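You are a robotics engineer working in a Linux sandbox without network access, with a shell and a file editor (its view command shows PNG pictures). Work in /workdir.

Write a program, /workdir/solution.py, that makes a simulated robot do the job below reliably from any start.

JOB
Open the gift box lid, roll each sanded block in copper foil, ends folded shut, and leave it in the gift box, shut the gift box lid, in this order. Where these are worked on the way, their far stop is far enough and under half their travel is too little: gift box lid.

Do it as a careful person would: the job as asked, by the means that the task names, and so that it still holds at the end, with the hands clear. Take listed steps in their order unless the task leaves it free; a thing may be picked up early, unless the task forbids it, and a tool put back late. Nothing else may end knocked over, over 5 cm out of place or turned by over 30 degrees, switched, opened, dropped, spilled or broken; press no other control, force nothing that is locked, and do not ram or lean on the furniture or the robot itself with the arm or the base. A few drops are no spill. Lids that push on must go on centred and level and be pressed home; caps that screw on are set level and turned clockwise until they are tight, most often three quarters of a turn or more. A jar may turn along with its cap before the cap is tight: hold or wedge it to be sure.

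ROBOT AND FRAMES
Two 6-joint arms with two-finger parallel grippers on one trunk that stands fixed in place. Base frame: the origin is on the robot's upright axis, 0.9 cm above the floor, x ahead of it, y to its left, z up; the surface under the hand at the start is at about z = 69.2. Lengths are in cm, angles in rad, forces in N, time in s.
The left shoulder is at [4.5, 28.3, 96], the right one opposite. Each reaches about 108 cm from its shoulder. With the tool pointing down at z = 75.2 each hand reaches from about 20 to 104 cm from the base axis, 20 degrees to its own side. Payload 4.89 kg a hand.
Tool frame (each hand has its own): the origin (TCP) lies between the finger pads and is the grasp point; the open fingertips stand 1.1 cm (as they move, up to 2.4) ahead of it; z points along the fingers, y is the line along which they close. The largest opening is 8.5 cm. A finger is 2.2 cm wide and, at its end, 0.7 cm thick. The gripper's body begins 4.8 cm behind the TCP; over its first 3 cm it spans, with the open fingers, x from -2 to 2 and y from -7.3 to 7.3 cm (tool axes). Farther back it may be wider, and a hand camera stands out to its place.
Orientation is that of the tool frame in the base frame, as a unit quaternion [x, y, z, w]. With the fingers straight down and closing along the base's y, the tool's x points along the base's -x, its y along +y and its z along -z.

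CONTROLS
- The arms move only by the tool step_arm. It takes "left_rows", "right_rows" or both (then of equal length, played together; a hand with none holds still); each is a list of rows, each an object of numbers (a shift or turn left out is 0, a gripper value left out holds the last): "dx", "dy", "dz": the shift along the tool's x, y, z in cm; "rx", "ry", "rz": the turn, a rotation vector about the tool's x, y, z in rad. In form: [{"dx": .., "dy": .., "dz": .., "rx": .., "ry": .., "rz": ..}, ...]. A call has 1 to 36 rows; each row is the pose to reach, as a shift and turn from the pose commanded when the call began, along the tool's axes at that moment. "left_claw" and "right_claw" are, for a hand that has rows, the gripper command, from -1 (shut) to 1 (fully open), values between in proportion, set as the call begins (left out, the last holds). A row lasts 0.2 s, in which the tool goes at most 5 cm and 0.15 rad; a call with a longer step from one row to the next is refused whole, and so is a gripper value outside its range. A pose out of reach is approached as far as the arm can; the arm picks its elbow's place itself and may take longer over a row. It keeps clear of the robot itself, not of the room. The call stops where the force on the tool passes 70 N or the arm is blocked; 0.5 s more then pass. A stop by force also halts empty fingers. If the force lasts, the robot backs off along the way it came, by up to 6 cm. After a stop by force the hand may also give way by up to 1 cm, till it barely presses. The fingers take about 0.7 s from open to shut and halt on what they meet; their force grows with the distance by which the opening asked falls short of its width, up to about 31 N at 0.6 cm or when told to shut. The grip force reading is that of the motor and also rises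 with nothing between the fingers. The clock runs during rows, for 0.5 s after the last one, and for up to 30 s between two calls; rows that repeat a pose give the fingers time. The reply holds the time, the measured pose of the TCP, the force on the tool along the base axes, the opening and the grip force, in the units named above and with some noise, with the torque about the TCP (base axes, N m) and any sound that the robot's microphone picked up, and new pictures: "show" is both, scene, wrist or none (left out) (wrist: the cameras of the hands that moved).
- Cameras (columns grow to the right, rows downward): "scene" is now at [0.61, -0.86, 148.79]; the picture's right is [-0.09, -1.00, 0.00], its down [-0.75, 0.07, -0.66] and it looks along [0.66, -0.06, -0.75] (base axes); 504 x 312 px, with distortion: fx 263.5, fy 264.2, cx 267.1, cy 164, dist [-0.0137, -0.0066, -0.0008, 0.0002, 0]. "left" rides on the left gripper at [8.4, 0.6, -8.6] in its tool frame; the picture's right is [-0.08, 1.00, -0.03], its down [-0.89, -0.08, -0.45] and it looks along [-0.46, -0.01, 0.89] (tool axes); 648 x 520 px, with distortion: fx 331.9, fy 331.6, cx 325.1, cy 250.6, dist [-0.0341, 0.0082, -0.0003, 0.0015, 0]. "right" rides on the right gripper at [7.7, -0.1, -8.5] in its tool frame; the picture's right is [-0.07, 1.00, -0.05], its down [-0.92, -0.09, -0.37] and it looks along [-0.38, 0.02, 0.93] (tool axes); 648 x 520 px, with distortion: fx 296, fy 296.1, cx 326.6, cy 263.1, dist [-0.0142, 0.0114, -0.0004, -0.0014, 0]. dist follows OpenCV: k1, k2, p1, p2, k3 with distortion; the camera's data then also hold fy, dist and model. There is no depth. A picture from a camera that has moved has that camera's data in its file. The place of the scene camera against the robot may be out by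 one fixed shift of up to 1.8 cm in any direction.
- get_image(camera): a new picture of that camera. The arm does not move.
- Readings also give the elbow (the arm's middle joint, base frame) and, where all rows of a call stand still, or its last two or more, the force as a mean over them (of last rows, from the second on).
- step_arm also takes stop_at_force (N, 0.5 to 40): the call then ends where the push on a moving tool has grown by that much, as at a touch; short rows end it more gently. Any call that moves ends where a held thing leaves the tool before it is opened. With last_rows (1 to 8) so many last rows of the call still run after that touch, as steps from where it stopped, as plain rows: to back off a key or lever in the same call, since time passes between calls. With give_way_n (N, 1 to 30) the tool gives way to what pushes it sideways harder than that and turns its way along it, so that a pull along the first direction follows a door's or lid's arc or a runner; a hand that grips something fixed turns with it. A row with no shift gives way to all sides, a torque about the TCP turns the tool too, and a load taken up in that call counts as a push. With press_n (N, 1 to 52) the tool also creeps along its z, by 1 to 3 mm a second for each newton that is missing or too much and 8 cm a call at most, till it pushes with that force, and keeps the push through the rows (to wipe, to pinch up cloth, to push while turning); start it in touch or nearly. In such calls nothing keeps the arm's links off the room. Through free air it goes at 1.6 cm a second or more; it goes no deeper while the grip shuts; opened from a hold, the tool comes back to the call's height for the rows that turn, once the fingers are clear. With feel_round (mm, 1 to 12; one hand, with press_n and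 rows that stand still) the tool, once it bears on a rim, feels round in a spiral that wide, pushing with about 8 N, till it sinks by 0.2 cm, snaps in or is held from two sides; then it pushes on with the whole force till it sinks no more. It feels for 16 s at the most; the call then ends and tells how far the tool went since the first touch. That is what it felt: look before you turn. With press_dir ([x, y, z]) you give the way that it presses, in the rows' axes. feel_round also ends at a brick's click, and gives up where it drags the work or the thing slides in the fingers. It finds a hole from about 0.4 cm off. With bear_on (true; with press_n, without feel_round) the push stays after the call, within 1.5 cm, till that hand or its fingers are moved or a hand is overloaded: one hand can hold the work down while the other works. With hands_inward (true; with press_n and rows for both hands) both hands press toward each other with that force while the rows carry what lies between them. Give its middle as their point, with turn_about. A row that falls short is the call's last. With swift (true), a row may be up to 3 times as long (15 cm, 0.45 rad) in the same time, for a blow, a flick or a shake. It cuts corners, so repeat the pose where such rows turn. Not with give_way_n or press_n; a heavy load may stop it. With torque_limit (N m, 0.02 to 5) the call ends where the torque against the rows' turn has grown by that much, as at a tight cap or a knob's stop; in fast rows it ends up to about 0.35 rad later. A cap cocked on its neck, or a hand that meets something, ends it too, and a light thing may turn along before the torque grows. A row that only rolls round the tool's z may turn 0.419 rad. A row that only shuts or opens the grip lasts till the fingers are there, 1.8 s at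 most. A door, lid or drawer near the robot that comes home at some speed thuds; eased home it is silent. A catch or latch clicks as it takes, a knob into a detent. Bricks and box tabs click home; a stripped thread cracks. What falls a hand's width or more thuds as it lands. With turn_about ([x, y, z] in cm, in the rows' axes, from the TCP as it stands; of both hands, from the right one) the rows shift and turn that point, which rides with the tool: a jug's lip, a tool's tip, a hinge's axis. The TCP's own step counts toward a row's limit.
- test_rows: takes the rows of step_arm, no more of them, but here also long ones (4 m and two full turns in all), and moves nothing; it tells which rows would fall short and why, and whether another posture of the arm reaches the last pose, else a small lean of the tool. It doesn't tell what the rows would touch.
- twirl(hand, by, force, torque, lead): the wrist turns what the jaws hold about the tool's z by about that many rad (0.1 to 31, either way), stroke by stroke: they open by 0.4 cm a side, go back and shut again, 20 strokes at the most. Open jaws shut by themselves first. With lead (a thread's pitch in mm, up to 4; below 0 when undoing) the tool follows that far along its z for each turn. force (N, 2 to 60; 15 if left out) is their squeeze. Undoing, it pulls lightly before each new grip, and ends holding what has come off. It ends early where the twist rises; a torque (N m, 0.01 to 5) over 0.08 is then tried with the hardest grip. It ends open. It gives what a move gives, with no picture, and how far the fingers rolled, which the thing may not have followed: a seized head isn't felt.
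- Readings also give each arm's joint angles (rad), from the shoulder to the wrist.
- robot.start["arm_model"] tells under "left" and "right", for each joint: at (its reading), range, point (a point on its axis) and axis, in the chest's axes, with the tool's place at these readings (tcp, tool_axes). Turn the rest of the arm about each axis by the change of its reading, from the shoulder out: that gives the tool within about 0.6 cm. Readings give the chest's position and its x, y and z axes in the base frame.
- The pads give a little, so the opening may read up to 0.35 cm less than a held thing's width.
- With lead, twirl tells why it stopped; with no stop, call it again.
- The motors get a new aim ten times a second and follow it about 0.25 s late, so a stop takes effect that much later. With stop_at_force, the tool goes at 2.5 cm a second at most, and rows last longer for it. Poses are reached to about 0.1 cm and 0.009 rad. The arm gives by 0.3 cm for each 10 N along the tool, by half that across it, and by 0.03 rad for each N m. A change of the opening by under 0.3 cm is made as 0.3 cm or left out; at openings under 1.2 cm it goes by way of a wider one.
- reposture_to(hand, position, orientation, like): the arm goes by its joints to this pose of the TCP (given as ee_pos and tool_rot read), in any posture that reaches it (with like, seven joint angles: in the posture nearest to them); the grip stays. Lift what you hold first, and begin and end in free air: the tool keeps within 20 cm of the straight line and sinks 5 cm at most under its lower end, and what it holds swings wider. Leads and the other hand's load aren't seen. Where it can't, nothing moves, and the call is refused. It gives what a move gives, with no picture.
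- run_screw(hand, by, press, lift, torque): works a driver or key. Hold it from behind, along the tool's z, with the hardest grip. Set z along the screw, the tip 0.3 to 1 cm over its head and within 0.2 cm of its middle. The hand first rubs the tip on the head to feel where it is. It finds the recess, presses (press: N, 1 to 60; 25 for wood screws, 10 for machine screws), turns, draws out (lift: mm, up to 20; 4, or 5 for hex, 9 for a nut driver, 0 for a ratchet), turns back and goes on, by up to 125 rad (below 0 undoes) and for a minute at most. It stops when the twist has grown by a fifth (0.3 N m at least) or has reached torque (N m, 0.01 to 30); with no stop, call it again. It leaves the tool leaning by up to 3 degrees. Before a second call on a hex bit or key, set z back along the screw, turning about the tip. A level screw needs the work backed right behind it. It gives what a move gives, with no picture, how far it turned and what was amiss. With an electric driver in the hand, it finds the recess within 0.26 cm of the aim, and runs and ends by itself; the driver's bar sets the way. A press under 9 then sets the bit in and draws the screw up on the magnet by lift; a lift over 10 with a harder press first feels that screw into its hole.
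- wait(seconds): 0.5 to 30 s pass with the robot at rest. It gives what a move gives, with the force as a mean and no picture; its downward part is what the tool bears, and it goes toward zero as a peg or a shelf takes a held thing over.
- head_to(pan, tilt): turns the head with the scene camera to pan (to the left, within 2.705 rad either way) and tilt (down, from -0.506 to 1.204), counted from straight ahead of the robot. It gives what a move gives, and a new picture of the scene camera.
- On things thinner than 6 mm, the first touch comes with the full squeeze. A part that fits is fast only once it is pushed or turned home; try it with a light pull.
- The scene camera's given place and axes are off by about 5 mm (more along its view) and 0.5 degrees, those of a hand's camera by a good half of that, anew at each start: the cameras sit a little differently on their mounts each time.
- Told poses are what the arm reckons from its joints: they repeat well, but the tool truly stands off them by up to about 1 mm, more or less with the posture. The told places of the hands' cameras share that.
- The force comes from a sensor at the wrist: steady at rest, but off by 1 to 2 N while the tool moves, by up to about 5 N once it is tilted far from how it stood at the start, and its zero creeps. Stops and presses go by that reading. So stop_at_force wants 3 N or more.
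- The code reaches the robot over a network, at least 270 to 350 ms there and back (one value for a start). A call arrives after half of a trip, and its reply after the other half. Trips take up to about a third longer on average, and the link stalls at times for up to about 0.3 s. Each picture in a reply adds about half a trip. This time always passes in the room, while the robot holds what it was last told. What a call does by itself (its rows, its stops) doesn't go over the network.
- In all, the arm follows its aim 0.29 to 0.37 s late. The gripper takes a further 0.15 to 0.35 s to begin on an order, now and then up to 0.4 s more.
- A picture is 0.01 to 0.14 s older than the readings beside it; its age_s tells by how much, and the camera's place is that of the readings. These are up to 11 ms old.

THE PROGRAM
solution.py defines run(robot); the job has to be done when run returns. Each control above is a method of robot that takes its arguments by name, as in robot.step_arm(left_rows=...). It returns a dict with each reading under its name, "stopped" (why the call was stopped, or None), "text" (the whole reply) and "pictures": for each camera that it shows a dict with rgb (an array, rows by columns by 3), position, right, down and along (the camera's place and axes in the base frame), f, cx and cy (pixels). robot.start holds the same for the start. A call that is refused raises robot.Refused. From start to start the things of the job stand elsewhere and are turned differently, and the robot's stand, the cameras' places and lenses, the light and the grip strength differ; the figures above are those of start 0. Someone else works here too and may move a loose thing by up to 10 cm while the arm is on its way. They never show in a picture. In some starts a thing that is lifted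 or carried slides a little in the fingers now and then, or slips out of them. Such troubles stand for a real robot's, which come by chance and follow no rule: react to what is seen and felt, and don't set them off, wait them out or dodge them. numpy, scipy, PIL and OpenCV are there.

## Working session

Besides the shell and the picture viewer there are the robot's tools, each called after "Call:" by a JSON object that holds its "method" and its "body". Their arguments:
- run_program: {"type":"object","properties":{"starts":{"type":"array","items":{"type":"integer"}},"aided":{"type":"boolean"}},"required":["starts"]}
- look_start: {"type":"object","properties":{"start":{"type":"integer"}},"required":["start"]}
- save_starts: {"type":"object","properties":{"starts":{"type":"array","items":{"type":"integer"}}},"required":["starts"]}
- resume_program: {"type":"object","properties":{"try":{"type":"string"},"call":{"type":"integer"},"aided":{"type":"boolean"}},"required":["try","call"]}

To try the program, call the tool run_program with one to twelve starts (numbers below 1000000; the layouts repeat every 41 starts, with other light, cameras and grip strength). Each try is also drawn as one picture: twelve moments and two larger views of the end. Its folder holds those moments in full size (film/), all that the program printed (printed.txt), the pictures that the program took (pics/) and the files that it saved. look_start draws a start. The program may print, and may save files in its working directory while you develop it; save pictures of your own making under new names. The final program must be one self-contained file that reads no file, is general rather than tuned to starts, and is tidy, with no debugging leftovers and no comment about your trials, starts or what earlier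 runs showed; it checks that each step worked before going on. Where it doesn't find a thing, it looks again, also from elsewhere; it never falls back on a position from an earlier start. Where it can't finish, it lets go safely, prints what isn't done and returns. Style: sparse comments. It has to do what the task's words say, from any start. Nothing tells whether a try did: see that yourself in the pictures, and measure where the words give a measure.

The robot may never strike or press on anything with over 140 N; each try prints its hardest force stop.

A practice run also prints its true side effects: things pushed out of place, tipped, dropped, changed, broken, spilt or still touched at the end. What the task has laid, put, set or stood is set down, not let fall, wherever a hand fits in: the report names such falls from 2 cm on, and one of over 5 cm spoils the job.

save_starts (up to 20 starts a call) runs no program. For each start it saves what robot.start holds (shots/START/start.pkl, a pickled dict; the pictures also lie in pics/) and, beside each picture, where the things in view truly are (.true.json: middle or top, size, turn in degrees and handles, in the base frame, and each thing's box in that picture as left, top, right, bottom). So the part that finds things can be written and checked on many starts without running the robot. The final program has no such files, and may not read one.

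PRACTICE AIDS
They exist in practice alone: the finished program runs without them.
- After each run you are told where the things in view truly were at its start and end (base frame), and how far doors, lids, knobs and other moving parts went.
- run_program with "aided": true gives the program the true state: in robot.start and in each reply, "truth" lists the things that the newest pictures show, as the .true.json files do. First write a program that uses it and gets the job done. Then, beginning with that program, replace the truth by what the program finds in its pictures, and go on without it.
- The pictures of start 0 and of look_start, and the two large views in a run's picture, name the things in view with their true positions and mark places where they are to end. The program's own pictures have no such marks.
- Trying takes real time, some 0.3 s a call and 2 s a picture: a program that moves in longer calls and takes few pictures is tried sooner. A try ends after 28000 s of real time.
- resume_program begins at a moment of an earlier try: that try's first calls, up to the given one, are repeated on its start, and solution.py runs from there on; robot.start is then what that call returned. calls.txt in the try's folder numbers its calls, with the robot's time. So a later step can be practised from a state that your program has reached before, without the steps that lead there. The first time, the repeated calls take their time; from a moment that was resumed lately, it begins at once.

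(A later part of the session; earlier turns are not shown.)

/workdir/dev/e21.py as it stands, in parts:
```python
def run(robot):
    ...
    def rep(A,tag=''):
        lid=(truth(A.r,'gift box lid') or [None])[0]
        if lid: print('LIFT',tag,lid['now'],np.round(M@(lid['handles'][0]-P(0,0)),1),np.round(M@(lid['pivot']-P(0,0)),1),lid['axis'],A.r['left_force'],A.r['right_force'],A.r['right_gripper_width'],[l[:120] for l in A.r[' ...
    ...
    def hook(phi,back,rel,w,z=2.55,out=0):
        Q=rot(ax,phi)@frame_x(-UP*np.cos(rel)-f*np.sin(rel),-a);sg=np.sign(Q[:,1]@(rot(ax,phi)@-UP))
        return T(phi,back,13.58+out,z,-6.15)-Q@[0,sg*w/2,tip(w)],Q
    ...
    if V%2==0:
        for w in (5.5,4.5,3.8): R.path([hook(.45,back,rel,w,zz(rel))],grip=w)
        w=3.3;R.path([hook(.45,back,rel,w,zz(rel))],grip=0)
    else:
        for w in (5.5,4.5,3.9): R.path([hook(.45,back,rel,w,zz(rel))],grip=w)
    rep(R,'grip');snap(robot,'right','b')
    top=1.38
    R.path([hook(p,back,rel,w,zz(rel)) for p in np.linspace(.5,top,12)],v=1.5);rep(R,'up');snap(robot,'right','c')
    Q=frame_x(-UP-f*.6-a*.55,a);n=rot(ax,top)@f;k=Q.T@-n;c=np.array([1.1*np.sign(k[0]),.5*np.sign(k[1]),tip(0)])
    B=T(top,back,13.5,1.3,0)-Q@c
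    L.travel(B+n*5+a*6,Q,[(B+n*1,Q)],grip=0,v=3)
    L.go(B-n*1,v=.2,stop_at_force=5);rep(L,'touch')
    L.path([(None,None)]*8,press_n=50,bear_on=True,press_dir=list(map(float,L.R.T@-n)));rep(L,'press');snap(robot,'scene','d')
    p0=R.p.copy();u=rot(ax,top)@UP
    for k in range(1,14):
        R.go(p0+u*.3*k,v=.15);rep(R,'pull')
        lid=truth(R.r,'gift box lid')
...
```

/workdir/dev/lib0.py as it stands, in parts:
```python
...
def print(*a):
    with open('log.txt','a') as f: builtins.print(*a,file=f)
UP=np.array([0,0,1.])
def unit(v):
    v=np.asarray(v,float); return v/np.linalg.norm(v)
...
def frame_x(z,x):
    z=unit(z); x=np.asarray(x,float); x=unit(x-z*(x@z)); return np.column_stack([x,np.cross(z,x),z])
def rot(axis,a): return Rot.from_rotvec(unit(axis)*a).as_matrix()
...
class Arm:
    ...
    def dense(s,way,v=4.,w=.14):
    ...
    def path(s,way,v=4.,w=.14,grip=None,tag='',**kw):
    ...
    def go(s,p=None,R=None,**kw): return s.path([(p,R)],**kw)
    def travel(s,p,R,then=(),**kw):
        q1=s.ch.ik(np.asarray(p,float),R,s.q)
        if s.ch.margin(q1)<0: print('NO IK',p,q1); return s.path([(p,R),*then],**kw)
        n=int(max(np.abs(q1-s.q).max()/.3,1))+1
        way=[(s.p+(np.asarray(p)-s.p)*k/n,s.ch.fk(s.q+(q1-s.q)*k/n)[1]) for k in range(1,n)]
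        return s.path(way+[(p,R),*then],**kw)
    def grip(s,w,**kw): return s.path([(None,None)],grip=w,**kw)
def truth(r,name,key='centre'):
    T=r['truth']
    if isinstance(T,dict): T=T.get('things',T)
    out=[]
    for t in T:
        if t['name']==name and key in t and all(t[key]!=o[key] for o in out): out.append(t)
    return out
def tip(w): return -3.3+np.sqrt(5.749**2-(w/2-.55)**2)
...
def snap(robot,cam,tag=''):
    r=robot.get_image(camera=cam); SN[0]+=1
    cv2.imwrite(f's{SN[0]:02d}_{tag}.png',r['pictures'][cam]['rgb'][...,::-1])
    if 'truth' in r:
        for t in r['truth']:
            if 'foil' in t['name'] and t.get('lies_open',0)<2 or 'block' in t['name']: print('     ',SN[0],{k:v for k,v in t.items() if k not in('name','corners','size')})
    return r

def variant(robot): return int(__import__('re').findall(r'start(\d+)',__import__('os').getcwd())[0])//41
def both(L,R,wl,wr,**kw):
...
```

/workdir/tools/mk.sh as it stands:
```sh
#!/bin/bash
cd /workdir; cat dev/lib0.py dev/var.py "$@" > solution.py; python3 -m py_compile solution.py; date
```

Call:
{"method": "run_program", "body": {"starts": [20,61], "aided": true}}

```text
start 20: the program ran to its end; ended at 69 s after 35 calls; force stops 0; side effects: none; picture: runs/031_start20/film.png
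truly, at the start (base frame, cm): gift box lid middle [71.9, 6.6, 75.3], turned to -0.0 degrees (shut 0.0, open 175.0); gift box top [72.0, 6.6, 70.2], turned -83.0 degrees; copper foil sheet middle [49.5, 20.6, 70.0], its own corners [[40.7, 29.8, 70.2], [41.3, 10.8, 70.2], [58.2, 11.4, 70.2], [57.6, 30.4, 70.2]], 100% lying open; copper foil sheet middle [50.3, -2.4, 70.0], its own corners [[41.5, 6.9, 70.2], [42.1, -12.1, 70.2], [59.1, -11.6, 70.2], [58.4, 7.4, 70.2]], 100% lying open; sanded block middle [55.8, 35.5, 70.8], turned -14.0 degrees; sanded block middle [65.9, -14.5, 70.8], turned 0.0 degrees
truly, at the end (base frame, cm): gift box lid middle [74.5, 6.8, 75.3], turned to -0.0 degrees (shut 0.0, open 175.0); gift box top [74.6, 6.8, 70.2], turned -74.0 degrees; copper foil sheet middle [49.5, 20.6, 70.0], its own corners [[40.7, 29.8, 70.2], [41.3, 10.8, 70.2], [58.2, 11.4, 70.2], [57.6, 30.4, 70.2]], 100% lying open; copper foil sheet middle [50.3, -2.4, 70.0], its own corners [[41.5, 6.9, 70.2], [42.1, -12.1, 70.2], [59.1, -11.6, 70.2], [58.4, 7.4, 70.2]], 100% lying open; sanded block middle [55.8, 35.5, 70.8], turned -14.0 degrees; sanded block middle [65.9, -14.5, 70.8], turned 0.0 degrees; gift box middle [74.4, 6.7, 72.3], turned -74.0 degrees
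truly, parts that move: gift box lid turns from 0 (shut) to 175 (open) degrees: -0 at the start, -0 to -0 on the way, -0 at the end

start 61: the program ran to its end; ended at 67 s after 34 calls; force stops 0; side effects: none; picture: runs/031_start61/film.png
truly, at the start (base frame, cm): gift box lid middle [71.9, 6.6, 75.3], turned to -0.0 degrees (shut 0.0, open 175.0); gift box top [72.0, 6.6, 70.2], turned -83.0 degrees; copper foil sheet middle [49.5, 20.6, 70.0], its own corners [[40.7, 29.8, 70.2], [41.3, 10.8, 70.2], [58.2, 11.4, 70.2], [57.6, 30.4, 70.2]], 100% lying open; copper foil sheet middle [50.3, -2.4, 70.0], its own corners [[41.5, 6.9, 70.2], [42.1, -12.1, 70.2], [59.1, -11.6, 70.2], [58.4, 7.4, 70.2]], 100% lying open; sanded block middle [55.8, 35.5, 70.8], turned -14.0 degrees; sanded block middle [65.9, -14.5, 70.8], turned 0.0 degrees; gift box middle [71.8, 6.6, 72.3], turned -83.0 degrees
truly, at the end (base frame, cm): gift box lid middle [74.6, 6.9, 75.3], turned to -0.0 degrees (shut 0.0, open 175.0); gift box top [74.7, 6.9, 70.2], turned -74.0 degrees; copper foil sheet middle [49.5, 20.6, 70.0], its own corners [[40.7, 29.8, 70.2], [41.3, 10.8, 70.2], [58.2, 11.4, 70.2], [57.6, 30.4, 70.2]], 100% lying open; copper foil sheet middle [50.3, -2.4, 70.0], its own corners [[41.5, 6.9, 70.2], [42.1, -12.1, 70.2], [59.1, -11.6, 70.2], [58.4, 7.4, 70.2]], 100% lying open; sanded block middle [55.8, 35.5, 70.8], turned -14.0 degrees; sanded block middle [65.9, -14.5, 70.8], turned 0.0 degrees; gift box middle [74.5, 6.9, 72.3], turned -74.0 degrees
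truly, parts that move: gift box lid turns from 0 (shut) to 175 (open) degrees: -0 at the start, -0 to -0 on the way, -0 at the end
```

```bash
cd /workdir && for d in runs/031_start{20,61}; do echo $d; grep -E "LIFT|NO IK" $d/log.txt | cut -c1-260; done
```

```text
runs/031_start20
LIFT  -0.0 [13.7 -0.   5.1] [-0.1  0.1  4.7] [-0.13, 0.99, 0.0] [-0.1, 0.2, 0.1] [1.8, -1.0, 0.8] 6.53 []
LIFT tilt 0.0 [ 9.9 -0.1  9.8] [-2.7  0.6  4.2] [-0.18, 0.98, 0.0] [0.1, 0.2, -0.2] [2.4, -0.4, 0.4] 6.53 []
LIFT grip -0.0 [11.2 -1.3  5.1] [-2.4  0.9  4.7] [-0.28, 0.96, 0.0] [-0.2, 0.1, -0.1] [2.8, -0.5, 0.7] 0.0 []
LIFT up -0.0 [11.2 -1.3  5.1] [-2.4  0.9  4.7] [-0.28, 0.96, 0.0] [-0.1, 0.3, 0.2] [-0.8, 0.3, 0.7] 0.0 []
LIFT touch -0.0 [11.2 -1.3  5.1] [-2.4  0.9  4.7] [-0.28, 0.96, 0.0] [-0.9, -0.3, 1.9] [-0.4, 0.0, 0.6] 0.0 []
LIFT press -0.0 [11.2 -1.3  5.1] [-2.4  0.9  4.7] [-0.28, 0.96, 0.0] [-1.3, -0.5, 1.8] [-0.2, 0.0, 0.7] 0.0 []
LIFT pull -0.0 [11.2 -1.3  5.1] [-2.4  0.9  4.7] [-0.28, 0.96, 0.0] [-1.5, -0.5, 1.9] [-0.8, 0.2, 0.4] 0.0 []
LIFT pull -0.0 [11.2 -1.3  5.1] [-2.4  0.9  4.7] [-0.28, 0.96, 0.0] [-1.1, -0.5, 1.8] [-0.5, 0.2, 0.6] 0.0 []
LIFT pull -0.0 [11.2 -1.3  5.1] [-2.4  0.9  4.7] [-0.28, 0.96, 0.0] [-1.3, -0.5, 2.0] [-0.5, 0.5, 0.3] 0.0 []
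LIFT pull -0.0 [11.2 -1.3  5.1] [-2.4  0.9  4.7] [-0.28, 0.96, 0.0] [-1.2, -0.3, 1.7] [-0.5, 0.2, 0.4] 0.0 ['right hand out of reach, approached as far as the arm can: row 3 (row 3: joint 3 at its end (1 is at the shoulder); shor']
LIFT pull -0.0 [11.2 -1.3  5.1] [-2.4  0.9  4.7] [-0.28, 0.96, 0.0] [-1.4, -0.1, 2.2] [-0.5, 0.5, 0.7] 0.0 ['right hand out of reach, approached as far as the arm can: row 4 (row 4: joint 3 at its end (1 is at the shoulder); shor']
LIFT pull -0.0 [11.2 -1.3  5.1] [-2.4  0.9  4.7] [-0.28, 0.96, 0.0] [-1.1, -0.4, 1.9] [-0.6, 0.4, 0.2] 0.0 ['right hand out of reach, approached as far as the arm can: row 4 (row 4: joint 3 at its end (1 is at the shoulder); shor']
LIFT pull -0.0 [11.2 -1.3  5.1] [-2.4  0.9  4.7] [-0.28, 0.96, 0.0] [-1.3, -0.1, 2.1] [-0.2, 0.2, 0.3] 0.0 ['right hand out of reach, approached as far as the arm can: row 3 (row 3: joint 3 at its end (1 is at the shoulder); shor']
LIFT pull -0.0 [11.2 -1.3  5.1] [-2.4  0.9  4.7] [-0.28, 0.96, 0.0] [-1.1, -0.4, 1.4] [0.1, 0.5, -0.1] 0.0 ['right hand out of reach, approached as far as the arm can: row 4 (row 4: joint 3 at its end (1 is at the shoulder); shor']
LIFT pull -0.0 [11.2 -1.3  5.1] [-2.4  0.9  4.7] [-0.28, 0.96, 0.0] [-1.1, 0.0, 2.1] [-0.4, 0.6, 0.3] 0.0 ['right hand out of reach, approached as far as the arm can: row 4 (row 4: joint 3 at its end (1 is at the shoulder); shor']
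LIFT pull -0.0 [11.2 -1.3  5.1] [-2.4  0.9  4.7] [-0.28, 0.96, 0.0] [-1.1, -0.4, 1.9] [-0.2, 0.1, 0.0] 0.0 ['right hand out of reach, approached as far as the arm can: row 4 (row 4: joint 3 at its end (1 is at the shoulder); shor']
LIFT pull -0.0 [11.2 -1.3  5.1] [-2.4  0.9  4.7] [-0.28, 0.96, 0.0] [-0.8, -0.4, 2.0] [-0.3, 0.3, 0.0] 0.0 ['right hand out of reach, approached as far as the arm can: row 4 (row 4: joint 3 at its end (1 is at the shoulder); shor']
LIFT pull -0.0 [11.2 -1.3  5.1] [-2.4  0.9  4.7] [-0.28, 0.96, 0.0] [-1.2, -0.3, 1.5] [-0.4, 0.4, 0.5] 0.0 ['right hand out of reach, approached as far as the arm can: row 4 (row 4: joint 3 at its end (1 is at the shoulder); shor']
LIFT pull -0.0 [11.2 -1.3  5.1] [-2.4  0.9  4.7] [-0.28, 0.96, 0.0] [-1.0, -0.3, 2.0] [-0.3, 0.6, 0.7] 0.0 ['right hand out of reach, approached as far as the arm can: row 4 (row 4: joint 3 at its end (1 is at the shoulder); shor']
LIFT free -0.0 [11.2 -1.3  5.1] [-2.4  0.9  4.7] [-0.28, 0.96, 0.0] [-1.0, -0.4, 1.7] [-0.4, 0.7, 0.8] 0.0 []
LIFT lower -0.0 [11.2 -1.3  5.1] [-2.4  0.9  4.7] [-0.28, 0.96, 0.0] [-0.9, -0.4, 1.5] [0.3, 0.2, -0.1] 0.0 []
LIFT lower -0.0 [11.2 -1.3  5.1] [-2.4  0.9  4.7] [-0.28, 0.96, 0.0] [-1.1, 0.0, 1.9] [0.3, 0.2, 0.0] 0.0 []
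LIFT lower -0.0 [11.2 -1.3  5.1] [-2.4  0.9  4.7] [-0.28, 0.96, 0.0] [-1.0, -0.4, 1.6] [0.2, 0.1, 0.1] 0.0 []
LIFT lower -0.0 [11.2 -1.3  5.1] [-2.4  0.9  4.7] [-0.28, 0.96, 0.0] [-1.0, 0.0, 1.6] [-0.2, 0.5, 0.3] 0.0 []
runs/031_start61
LIFT  -0.0 [13.8 -0.   5.1] [-0.   0.1  4.7] [-0.13, 0.99, 0.0] [-0.1, -0.4, -0.2] [-0.9, -1.3, -0.6] 6.51 []
LIFT tilt 0.0 [ 9.9 -0.1  9.7] [-2.8  0.5  4.2] [-0.19, 0.98, 0.0] [-0.1, 0.0, -0.2] [-1.2, -1.1, -1.3] 6.51 []
LIFT grip -0.0 [11.  -1.1  5.1] [-2.6  1.1  4.7] [-0.28, 0.96, 0.0] [-0.2, -0.2, -0.1] [-1.2, -1.1, -1.0] 3.92 []
LIFT up -0.0 [11.  -1.1  5.1] [-2.6  1.1  4.7] [-0.28, 0.96, 0.0] [-0.4, 0.0, 0.4] [-0.6, -0.9, 0.5] 3.92 []
LIFT touch -0.0 [11.  -1.1  5.1] [-2.6  1.1  4.7] [-0.28, 0.96, 0.0] [3.8, 1.6, -2.4] [-0.4, 0.2, 0.0] 3.92 []
LIFT press -0.0 [11.  -1.1  5.1] [-2.6  1.1  4.7] [-0.28, 0.96, 0.0] [3.9, 1.4, -2.4] [-0.1, -0.2, 0.1] 3.92 []
LIFT pull -0.0 [11.  -1.1  5.1] [-2.6  1.1  4.7] [-0.28, 0.96, 0.0] [3.6, 1.3, -2.3] [-0.8, -0.4, -0.4] 3.92 []
LIFT pull -0.0 [11.  -1.1  5.1] [-2.6  1.1  4.7] [-0.28, 0.96, 0.0] [3.8, 1.1, -1.8] [-0.1, -0.2, 0.2] 3.92 []
LIFT pull -0.0 [11.  -1.1  5.1] [-2.6  1.1  4.7] [-0.28, 0.96, 0.0] [3.7, 1.1, -2.1] [0.0, 0.0, -0.7] 3.92 ['right hand out of reach, approached as far as the arm can: row 2 (row 2: joint 3 at its end (1 is at the shoulder); shor']
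LIFT pull -0.0 [11.  -1.1  5.1] [-2.6  1.1  4.7] [-0.28, 0.96, 0.0] [3.9, 1.2, -2.3] [-0.3, -0.2, -0.8] 3.92 ['right hand out of reach, approached as far as the arm can: row 4 (row 4: joint 3 at its end (1 is at the shoulder); shor']
LIFT pull -0.0 [11.  -1.1  5.1] [-2.6  1.1  4.7] [-0.28, 0.96, 0.0] [3.8, 1.1, -2.3] [-0.7, 0.3, -0.6] 3.92 ['right hand out of reach, approached as far as the arm can: row 4 (row 4: joint 3 at its end (1 is at the shoulder); shor']
LIFT pull -0.0 [11.  -1.1  5.1] [-2.6  1.1  4.7] [-0.28, 0.96, 0.0] [3.8, 1.0, -2.4] [-0.4, -0.6, -0.5] 3.92 ['right hand out of reach, approached as far as the arm can: row 4 (row 4: joint 3 at its end (1 is at the shoulder); shor']
LIFT pull -0.0 [11.  -1.1  5.1] [-2.6  1.1  4.7] [-0.28, 0.96, 0.0] [3.7, 1.2, -1.8] [0.0, 0.2, -0.3] 3.92 ['right hand out of reach, approached as far as the arm can: row 4 (row 4: joint 3 at its end (1 is at the shoulder); shor']
LIFT pull -0.0 [11.  -1.1  5.1] [-2.6  1.1  4.7] [-0.28, 0.96, 0.0] [3.9, 1.1, -1.9] [0.1, 0.2, -0.2] 3.92 ['right hand out of reach, approached as far as the arm can: row 4 (row 4: joint 3 at its end (1 is at the shoulder); shor']
LIFT pull -0.0 [11.  -1.1  5.1] [-2.6  1.1  4.7] [-0.28, 0.96, 0.0] [3.7, 1.0, -2.0] [0.1, 0.3, -0.4] 3.92 ['right hand out of reach, approached as far as the arm can: row 4 (row 4: joint 3 at its end (1 is at the shoulder); shor']
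LIFT pull -0.0 [11.  -1.1  5.1] [-2.6  1.1  4.7] [-0.28, 0.96, 0.0] [3.7, 1.1, -2.1] [-0.6, 0.3, -1.1] 3.92 ['right hand out of reach, approached as far as the arm can: row 3 (row 3: joint 3 at its end (1 is at the shoulder); shor']
LIFT pull -0.0 [11.  -1.1  5.1] [-2.6  1.1  4.7] [-0.28, 0.96, 0.0] [3.8, 1.0, -2.2] [-0.4, 0.0, -0.1] 3.92 ['right hand out of reach, approached as far as the arm can: row 4 (row 4: joint 3 at its end (1 is at the shoulder); shor']
LIFT pull -0.0 [11.  -1.1  5.1] [-2.6  1.1  4.7] [-0.28, 0.96, 0.0] [3.7, 1.0, -2.2] [-0.4, -0.1, 0.1] 3.92 ['right hand out of reach, approached as far as the arm can: row 4 (row 4: joint 3 at its end (1 is at the shoulder); shor']
LIFT pull -0.0 [11.  -1.1  5.1] [-2.6  1.1  4.7] [-0.28, 0.96, 0.0] [3.9, 0.9, -2.4] [0.3, 0.1, 0.2] 3.92 ['right hand out of reach, approached as far as the arm can: row 4 (row 4: joint 3 at its end (1 is at the shoulder); shor']
LIFT free -0.0 [11.  -1.1  5.1] [-2.6  1.1  4.7] [-0.28, 0.96, 0.0] [4.3, 0.8, -2.4] [0.2, -0.2, 0.3] 3.92 []
LIFT lower -0.0 [11.  -1.1  5.1] [-2.6  1.1  4.7] [-0.28, 0.96, 0.0] [4.1, 0.5, -2.1] [-0.4, -0.5, 0.2] 3.92 []
LIFT lower -0.0 [11.  -1.1  5.1] [-2.6  1.1  4.7] [-0.28, 0.96, 0.0] [3.9, 0.8, -2.5] [0.4, 0.0, -0.2] 3.92 []
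LIFT lower -0.0 [11.  -1.1  5.1] [-2.6  1.1  4.7] [-0.28, 0.96, 0.0] [3.9, 0.7, -2.3] [0.1, -0.4, -0.1] 3.92 []
LIFT lower -0.0 [11.  -1.1  5.1] [-2.6  1.1  4.7] [-0.28, 0.96, 0.0] [4.1, 1.1, -2.5] [-0.1, 0.0, -0.4] 3.92 []
```

```bash
cd /workdir; python3 - <<'E'
s=open('dev/e21.py').read()
a=s.index('    w=6.5\n');b=s.index("    Q=frame_x(-UP-f*.6")
s=s[:a]+'''    w=6.5
    R.travel(*hook(0,0,.8,w,10,2.5),[hook(0,0,.8,w,2.6,2)],grip=w,v=3)
    R.path([hook(0,.3,.8,w,2.6)],v=.4);rep(R)
    zz=lambda rel:3.35-.47/np.tan(rel)
    re=lambda p:min(.8+p,1.3)
    for ps in np.linspace(0,1.25,21).reshape(3,7):
        R.path([hook(p,.5+min(p,.6)*.6,re(p),w,zz(re(p))) for p in ps],v=1);rep(R,'tilt')
    snap(robot,'right','a')
    lid=truth(R.r,'gift box lid')[0];h=M@(lid['handles'][0]-P(0,0));q=M@(lid['pivot']-P(0,0))
    top=np.arctan2(h[2]-q[2],h[0]-q[0])-.03;print('LIFT top',top)
    back=.86;rel=1.35
    p,Q=hook(top,back,rel,3.2,zz(rel),.08)
    R.go(p,Q,v=.5);R.grip(0 if V%2==0 else 3.8);rep(R,'grip');snap(robot,'right','b')
    if V%2==0: R.go(p+f*3,v=.5);back-=3
    rep(R,'moved')
'''+s[b:]
s=s.replace('E=P(.65','E=P(.3')
open('dev/e21.py','w').write(s)
E
tools/mk.sh dev/e21.py
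```

```text
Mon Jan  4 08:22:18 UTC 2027
```

Call:
{"method": "run_program", "body": {"starts": [24,65], "aided": true}}

```text
start 24: the program ran to its end; ended at 66 s after 34 calls; force stops 0; side effects: roll box tipped; picture: runs/032_start24/film.png
truly, at the start (base frame, cm): gift box lid middle [59.9, -1.8, 74.7], turned to -0.0 degrees (shut 0.0, open 175.0); gift box top [60.0, -1.8, 69.6], turned -116.0 degrees; copper foil sheet middle [41.6, 15.4, 69.3], its own corners [[34.8, 26.2, 69.6], [31.7, 7.5, 69.6], [48.4, 4.7, 69.6], [51.6, 23.4, 69.6]], 100% lying open; copper foil sheet middle [37.9, -7.2, 69.3], its own corners [[31.1, 3.5, 69.6], [28.0, -15.2, 69.6], [44.7, -18.0, 69.6], [47.8, 0.7, 69.6]], 100% lying open; sanded block middle [60.7, 23.3, 70.1], turned 102.0 degrees; sanded block middle [57.2, -24.0, 70.1], turned 38.0 degrees
truly, at the end (base frame, cm): gift box lid middle [78.6, -10.2, 69.5], turned to -0.0 degrees (shut 0.0, open 175.0); gift box top [78.5, -10.2, 74.6], turned -114.0 degrees; copper foil sheet middle [41.6, 15.4, 69.3], its own corners [[34.8, 26.2, 69.6], [31.7, 7.5, 69.6], [48.4, 4.7, 69.6], [51.6, 23.4, 69.6]], 100% lying open; copper foil sheet middle [37.9, -7.2, 69.3], its own corners [[31.1, 3.5, 69.6], [28.0, -15.2, 69.6], [44.7, -18.0, 69.6], [47.8, 0.7, 69.6]], 100% lying open; sanded block middle [60.7, 23.3, 70.1], turned 102.0 degrees; sanded block middle [57.2, -24.0, 70.1], turned 38.0 degrees; gift box middle [78.7, -10.2, 72.5], turned -114.0 degrees
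truly, parts that move: gift box lid turns from 0 (shut) to 175 (open) degrees: -0 at the start, -0 to -0 on the way, -0 at the end

start 65: the program ran to its end; ended at 50 s after 25 calls; force stops 0; side effects: roll box tipped; picture: runs/032_start65/film.png
truly, at the start (base frame, cm): gift box lid middle [59.9, -1.8, 74.7], turned to -0.0 degrees (shut 0.0, open 175.0); gift box top [60.0, -1.8, 69.6], turned -116.0 degrees; copper foil sheet middle [41.6, 15.5, 69.3], its own corners [[34.8, 26.2, 69.6], [31.7, 7.5, 69.6], [48.4, 4.7, 69.6], [51.5, 23.4, 69.6]], 100% lying open; copper foil sheet middle [37.9, -7.2, 69.3], its own corners [[31.1, 3.5, 69.6], [28.0, -15.2, 69.6], [44.7, -18.0, 69.6], [47.8, 0.7, 69.6]], 100% lying open; sanded block middle [60.7, 23.3, 70.1], turned 102.0 degrees; sanded block middle [57.3, -24.0, 70.1], turned 38.0 degrees; gift box middle [59.8, -1.7, 71.6], turned -116.0 degrees
truly, at the end (base frame, cm): gift box lid middle [73.1, -5.1, 76.2], turned to 3.4 degrees (shut 0.0, open 175.0); gift box top [68.1, -3.0, 75.8], turned -113.0 degrees; copper foil sheet middle [41.6, 15.5, 69.3], its own corners [[34.8, 26.2, 69.6], [31.7, 7.5, 69.6], [48.4, 4.7, 69.6], [51.5, 23.4, 69.6]], 100% lying open; copper foil sheet middle [37.9, -7.2, 69.3], its own corners [[31.1, 3.5, 69.6], [28.0, -15.2, 69.6], [44.7, -18.0, 69.6], [47.8, 0.7, 69.6]], 100% lying open; sanded block middle [60.7, 23.3, 70.1], turned 102.0 degrees; sanded block middle [57.3, -24.0, 70.1], turned 38.0 degrees; gift box middle [69.9, -3.8, 76.1], turned -113.0 degrees
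truly, parts that move: gift box lid turns from 0 (shut) to 175 (open) degrees: -0 at the start, -0 to 5.2 on the way, 3.4 at the end
```

```bash
cd /workdir && for d in runs/032_start*; do echo $d; grep -E "LIFT|NO IK" $d/log.txt | cut -c1-220 | uniq -w 50; done
```

```text
runs/032_start24
LIFT  -0.0 [13.7  0.1  5.1] [-0.1  0.   4.7] [0.44, 0.9, 0.0] [-0.2, 0.2, 0.4] [-0.6, 0.3, -1.7] 6.53 []
LIFT tilt 0.0 [10.4 -0.1  9.7] [-2.2  0.3  4.2] [0.42, 0.91, 0.0] [0.1, 0.2, 0.4] [-1.2, -0.2, -2.5] 6.53 []
LIFT tilt 0.0 [ 5.4 -0.2 13.1] [-4.   0.4  3. ] [0.38, 0.92, 0.0] [-0.2, 0.5, 0.4] [-0.7, 0.5, -1.7] 6.53 []
LIFT tilt 0.0 [-5.9  0.5 13.7] [-5.2  0.5 -0.1] [0.39, 0.92, 0.0] [-0.2, 0.1, 0.6] [-0.8, 0.8, 0.8] 6.55 []
LIFT top 1.5893663337207318
LIFT grip 0.0 [-7.2  0.5 13.7] [-5.5  0.4 -0. ] [0.41, 0.91, 0.0] [0.1, 0.5, -0.2] [-0.8, -0.2, 13.3] 1.56 []
LIFT moved 0.0 [-7.6  0.6 13.7] [-5.5  0.4 -0. ] [0.41, 0.91, 0.0] [0.0, 0.2, 0.0] [0.4, 0.4, 1.7] 0.0 ['stopped in row 1 (right hand): the held thing left the tool; the commanded pose is now the measured one']
LIFT touch 0.0 [-7.6  0.6 13.7] [-5.5  0.4 -0. ] [0.41, 0.91, 0.0] [-0.3, 0.9, 0.6] [-0.4, -0.2, 0.5] 0.0 []
LIFT press 0.0 [-7.6  0.6 13.7] [-5.5  0.4 -0. ] [0.41, 0.91, 0.0] [-1.1, 0.6, 0.5] [-0.3, 0.3, 0.7] 0.0 []
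LIFT pull 0.0 [-8.   0.6 13.6] [-5.6  0.5 -0. ] [0.41, 0.91, 0.0] [-1.0, 1.3, 0.7] [-0.5, -0.6, 2.1] 0.0 []
LIFT pull 0.0 [-8.2  0.6 13.6] [-5.6  0.5 -0. ] [0.41, 0.91, 0.0] [-1.1, 1.2, 0.9] [0.3, 1.8, 2.4] 0.0 []
LIFT pull 0.0 [-8.5  0.6 13.5] [-5.6  0.5  0.1] [0.42, 0.91, 0.0] [-1.0, 1.4, 0.8] [0.8, 1.4, 2.4] 0.0 []
LIFT pull 0.0 [-8.9  0.5 13.5] [-5.6  0.5  0.1] [0.42, 0.91, 0.0] [-1.0, 1.5, 0.9] [-0.4, 0.9, 0.1] 0.0 []
LIFT pull 0.0 [-9.   0.6 13.4] [-5.6  0.5  0.1] [0.41, 0.91, 0.0] [-1.1, 1.3, 0.5] [-0.4, -0.1, 1.2] 0.0 []
LIFT pull 0.0 [-9.4  0.6 13.4] [-5.6  0.5  0.1] [0.41, 0.91, 0.0] [-1.1, 1.6, 0.8] [-0.6, 1.1, 0.1] 0.0 []
LIFT pull 0.0 [-9.7  0.6 13.3] [-5.7  0.4  0.1] [0.41, 0.91, 0.0] [-1.0, 0.9, 0.6] [-0.5, -0.2, 0.5] 0.0 []
LIFT pull 0.0 [-9.9  0.6 13.2] [-5.7  0.4  0.1] [0.41, 0.91, 0.0] [-1.0, 1.0, 0.5] [-0.2, 0.1, 0.1] 0.0 []
LIFT pull 0.0 [-10.2   0.6  13.1] [-5.7  0.4  0.1] [0.41, 0.91, 0.0] [-1.0, 1.4, 0.7] [0.1, 0.1, -0.2] 0.0 []
LIFT pull 0.0 [-10.5   0.7  13.1] [-5.7  0.4  0.1] [0.41, 0.91, 0.0] [-1.1, 1.3, 0.6] [-0.1, 0.4, 0.3] 0.0 []
LIFT pull 0.0 [-10.7   0.7  13. ] [-5.7  0.4  0.1] [0.41, 0.91, 0.0] [-0.9, 1.5, 0.7] [0.0, 0.5, -0.2] 0.0 []
LIFT pull 0.0 [-11.9   0.7  12.5] [-5.7  0.4  0.2] [0.41, 0.91, 0.0] [-1.2, 1.3, 0.6] [-0.3, 0.3, 0.4] 0.0 []
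LIFT pull 0.0 [-12.3   0.7  12.3] [-5.7  0.4  0.2] [0.41, 0.91, 0.0] [-1.1, 1.1, 0.6] [0.0, 0.1, -0.1] 0.0 []
LIFT free 0.0 [-12.3   0.7  12.3] [-5.7  0.4  0.2] [0.41, 0.91, 0.0] [-1.1, 0.8, 0.6] [-0.1, 0.2, -0.1] 0.0 []
LIFT lower -0.0 [-20.3   0.9   0.5] [-6.4  0.5  0.9] [0.41, 0.91, 0.0] [-0.9, 0.8, 0.6] [-0.4, 0.3, 0.1] 0.0 []
runs/032_start65
LIFT  -0.0 [13.6  0.   5.1] [-0.1  0.2  4.7] [0.43, 0.9, 0.0] [-0.3, -0.5, -0.2] [-1.2, 1.3, -0.6] 6.53 []
LIFT tilt 0.0 [10.5  0.   9.6] [-2.2  0.3  4.2] [0.41, 0.91, 0.0] [-0.2, -0.7, -0.1] [-0.9, 1.1, -1.7] 6.53 []
LIFT tilt 0.0 [ 5.3 -0.  13.1] [-4.2  0.6  3. ] [0.38, 0.93, 0.0] [-0.2, -0.7, 0.1] [-0.8, 1.1, -0.9] 6.53 []
LIFT tilt 0.0 [-5.7  0.7 13.7] [-5.3  0.6 -0.1] [0.38, 0.93, 0.0] [-0.5, -0.4, -0.1] [0.1, 0.9, 0.2] 6.56 []
LIFT top 1.5700108210820052
LIFT grip 0.0 [-4.9  0.6 13.7] [-5.5  0.7 -0.1] [0.4, 0.92, 0.0] [-0.1, -0.5, -0.1] [0.6, 0.4, -0.1] 3.84 []
LIFT moved 0.0 [-4.9  0.6 13.7] [-5.5  0.7 -0.1] [0.4, 0.92, 0.0] [-0.1, -0.5, -0.1] [0.6, 0.4, -0.1] 3.84 []
LIFT touch 0.0 [-4.9  0.6 13.7] [-5.5  0.7 -0.1] [0.4, 0.92, 0.0] [-0.4, -0.7, 3.3] [0.2, 0.3, -0.3] 3.84 ['stopped in row 9 (left hand): the force on the tool changed by as much as was asked; the commanded pose now lies
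LIFT press -0.0 [-4.9  0.6 13.7] [-5.5  0.7 -0.1] [0.4, 0.92, 0.0] [-12.3, 2.0, 50.0] [1.0, 0.4, -0.2] 3.84 []
LIFT pull 0.0 [-4.9  0.6 13.7] [-5.5  0.7 -0.1] [0.4, 0.92, 0.0] [-11.6, 1.5, 50.1] [-0.9, 2.1, -0.3] 3.87 []
LIFT pull 0.1 [-5.1  0.6 13.7] [-5.5  0.7 -0.1] [0.4, 0.92, 0.0] [-6.4, -0.7, 49.5] [-6.3, 2.7, 0.8] 3.97 []
LIFT pull 0.1 [-5.3  0.6 13.7] [-5.5  0.7 -0.1] [0.39, 0.92, 0.0] [-2.9, -2.4, 49.0] [-9.1, 5.4, 1.6] 4.03 []
LIFT pull 0.4 [-5.4  0.6 13.7] [-5.5  0.6 -0.1] [0.39, 0.92, 0.0] [-0.9, -3.7, 48.6] [-11.4, 5.7, 0.1] 4.06 []
LIFT pull 5.2 [-6.1  0.7 13.7] [-5.5  0.6 -0.1] [0.39, 0.92, 0.0] [-13.0, 2.8, 49.7] [-0.4, 3.0, 4.5] 3.9 []
LIFT free 3.4 [-6.   2.8 13.7] [-5.7  2.8 -0.1] [0.39, 0.92, 0.0] [-1.1, -0.5, 0.7] [0.0, -0.5, 0.0] 3.84 []
LIFT lower 3.4 [-6.   2.8 13.7] [-5.7  2.8 -0.1] [0.39, 0.92, 0.0] [-1.1, -0.4, 0.5] [0.9, -0.1, 0.2] 3.84 []
```

```bash
cd /workdir; cat > dev/e22.py <<'E'
def run(robot):
    V=variant(robot)
    L=Arm(robot,'left');R=Arm(robot,'right')
    def state(r):
        lid=truth(r,'gift box lid')[0]
        pv=np.array(lid['pivot']);ax=unit(lid['axis']);f=np.cross(UP,ax)
        return pv,f,np.cross(f,UP),lid['now']
    pv,f,a,_=state(robot.start);z0=pv[2]-4.67
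    P=lambda x,z,s=0:pv*[1,1,0]+f*x+a*s+UP*(z0+z)
    M=np.array([f,a,UP]);ax=np.cross(f,UP)
    def rep(A,tag=''):
        lid=(truth(A.r,'gift box lid') or [None])[0]
        if lid: print('LIFT',tag,lid['now'],np.round(M@(lid['handles'][0]-P(0,0)),1),np.round(M@(lid['pivot']-P(0,0)),1),round(float(lid['axis']@f),2),np.round(M@A.r['left_force'],1),np.round(M@A.r['right_force'],1),[l[:120] for l in A.r['text'].split('\n') if not l.startswith(('left','right','chest','head','time')) or 'reach' in l])
        return lid['now'] if lid else 0
    def T(phi,x,z,s):
        E=P(.2,0,s);return E+rot(ax,phi)@(P(x,z,s)-E)
    def side(sg,phi,gap,up=0):
        Q=frame_x(-UP-a*sg*.35-f*.25,a*sg)
        return T(phi,11.5,2.8,sg*(9.92+gap))+UP*up-Q@[-1.1,0,tip(0)],Q
    def two(way,**kw): return both(L,R,L.dense([side(1,*w) for w in way],kw.get('v',1)),R.dense([side(-1,*w) for w in way],kw.pop('v',1)),**kw)
    L.travel(*side(1,0,2,8),grip=0);R.travel(*side(-1,0,2,8),grip=0)
    sq=-.3
    two([(0,2),(0,.6)],v=2);two([(0,sq)],v=.3);rep(L,'squeeze')
    top=1.56
    for ps in np.linspace(0,top,21).reshape(3,7): two([(p,sq) for p in ps],v=1.5);rep(L,'tilt')
    two([(top,.6)],v=.3);two([(top,2),(top,2,6)],v=2);rep(L,'stands')
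    sg=-1 if P(-4,0)[1]<0 else 1
    H,K=(R,L) if sg<0 else (L,R)
    Qh=frame_x(-UP-f*.1,a*sg)
    hook=lambda z,x=13.62:T(top,x,z,6.1*sg)-Qh@[0,.5*np.sign(Qh[:,1]@-f),tip(0)]
    H.travel(hook(1.8,17),Qh,[(hook(1.8,14.3),Qh)],v=3)
    Q=frame_x(-UP-f*.6+a*sg*.55,-a*sg);k=Q.T@-UP;c=np.array([1.1*np.sign(k[0]),.5*np.sign(k[1]),tip(0)])
    B=T(top,13.5,1.5,0)-Q@c
    K.travel(B+UP*4-a*6*sg,Q,[(B+UP*.7,Q)],v=3)
    K.go(B-UP*1,v=.2,stop_at_force=4);rep(K,'touch');dz=K.mp[2]-B[2];print('LIFT dz',dz)
    K.path([(None,None)]*6,press_n=45,bear_on=True,press_dir=list(map(float,K.R.T@-UP)));rep(K,'press')
    H.go(hook(1.8)+UP*(dz+.12),v=.3);rep(H,'down')
    for k in range(0,24):
        H.go(hook(3.2+.12*k)+UP*(dz+.12),v=.3)
        if rep(H,'pull')>2: break
    snap(robot,H.side,'e')
    H.path([(H.p+f*1,None),(H.p+f+UP*3,None)],v=.7)
    K.go(K.mp+UP*3,v=.5);rep(K,'free')
    H.travel(*side(sg,top,2,6));K.travel(*side(-sg,top,2,6))
    two([(top,2),(top,.6)],v=2);two([(top,sq)],v=.3);rep(L,'squeeze')
    for ps in np.linspace(top,0,21).reshape(3,7): two([(p,sq) for p in ps],v=1.5);rep(L,'lower')
    two([(0,.6)],v=.3);two([(0,2),(0,2,6)],v=2);rep(L,'flat')
E
tools/mk.sh dev/e22.py
```

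```text
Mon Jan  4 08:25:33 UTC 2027
```

Call:
{"method": "run_program", "body": {"starts": [24,20], "aided": true}}

```text
start 24: the program ran to its end; ended at 89 s after 50 calls; force stops 0; side effects: none; picture: runs/033_start24/film.png
truly, at the start (base frame, cm): gift box lid middle [59.9, -1.8, 74.7], turned to -0.0 degrees (shut 0.0, open 175.0); gift box top [60.0, -1.8, 69.6], turned -116.0 degrees; copper foil sheet middle [41.6, 15.4, 69.3], its own corners [[34.8, 26.2, 69.6], [31.7, 7.5, 69.6], [48.4, 4.7, 69.6], [51.6, 23.4, 69.6]], 100% lying open; copper foil sheet middle [37.9, -7.2, 69.3], its own corners [[31.1, 3.5, 69.6], [28.0, -15.2, 69.6], [44.7, -18.0, 69.6], [47.8, 0.7, 69.6]], 100% lying open; sanded block middle [60.7, 23.3, 70.1], turned 102.0 degrees; sanded block middle [57.2, -24.0, 70.1], turned 38.0 degrees
truly, at the end (base frame, cm): gift box lid middle [68.2, -5.8, 74.7], turned to -0.0 degrees (shut 0.0, open 175.0); gift box top [68.3, -5.9, 69.6], turned -116.0 degrees; copper foil sheet middle [41.6, 15.4, 69.3], its own corners [[34.8, 26.2, 69.6], [31.7, 7.5, 69.6], [48.4, 4.7, 69.6], [51.6, 23.4, 69.6]], 100% lying open; copper foil sheet middle [37.9, -7.2, 69.3], its own corners [[31.1, 3.5, 69.6], [28.0, -15.2, 69.6], [44.7, -18.0, 69.6], [47.8, 0.7, 69.6]], 100% lying open; sanded block middle [60.7, 23.3, 70.1], turned 102.0 degrees; sanded block middle [57.2, -24.0, 70.1], turned 38.0 degrees; gift box middle [68.1, -5.8, 71.6], turned -116.0 degrees
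truly, parts that move: gift box lid turns from 0 (shut) to 175 (open) degrees: -0 at the start, -0 to -0 on the way, -0 at the end

start 20: the program ran to its end; ended at 89 s after 50 calls; force stops 0; side effects: none; picture: runs/033_start20/film.png
truly, at the start (base frame, cm): gift box lid middle [71.9, 6.6, 75.3], turned to -0.0 degrees (shut 0.0, open 175.0); gift box top [72.0, 6.6, 70.2], turned -83.0 degrees; copper foil sheet middle [49.5, 20.6, 70.0], its own corners [[40.7, 29.8, 70.2], [41.3, 10.8, 70.2], [58.2, 11.4, 70.2], [57.6, 30.4, 70.2]], 100% lying open; copper foil sheet middle [50.3, -2.4, 70.0], its own corners [[41.5, 6.9, 70.2], [42.1, -12.1, 70.2], [59.1, -11.6, 70.2], [58.4, 7.4, 70.2]], 100% lying open; sanded block middle [55.8, 35.5, 70.8], turned -14.0 degrees; sanded block middle [65.9, -14.5, 70.8], turned 0.0 degrees
truly, at the end (base frame, cm): gift box lid middle [80.7, 7.7, 75.3], turned to -0.0 degrees (shut 0.0, open 175.0); gift box top [80.8, 7.7, 70.2], turned -82.0 degrees; copper foil sheet middle [49.5, 20.6, 70.0], its own corners [[40.7, 29.8, 70.2], [41.3, 10.8, 70.2], [58.2, 11.4, 70.2], [57.6, 30.4, 70.2]], 100% lying open; copper foil sheet middle [50.3, -2.4, 70.0], its own corners [[41.5, 6.9, 70.2], [42.1, -12.1, 70.2], [59.1, -11.6, 70.2], [58.4, 7.4, 70.2]], 100% lying open; sanded block middle [55.8, 35.5, 70.8], turned -14.0 degrees; sanded block middle [65.9, -14.5, 70.8], turned 0.0 degrees; gift box middle [80.6, 7.7, 72.3], turned -82.0 degrees
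truly, parts that move: gift box lid turns from 0 (shut) to 175 (open) degrees: -0 at the start, -0 to -0 on the way, -0 at the end
```

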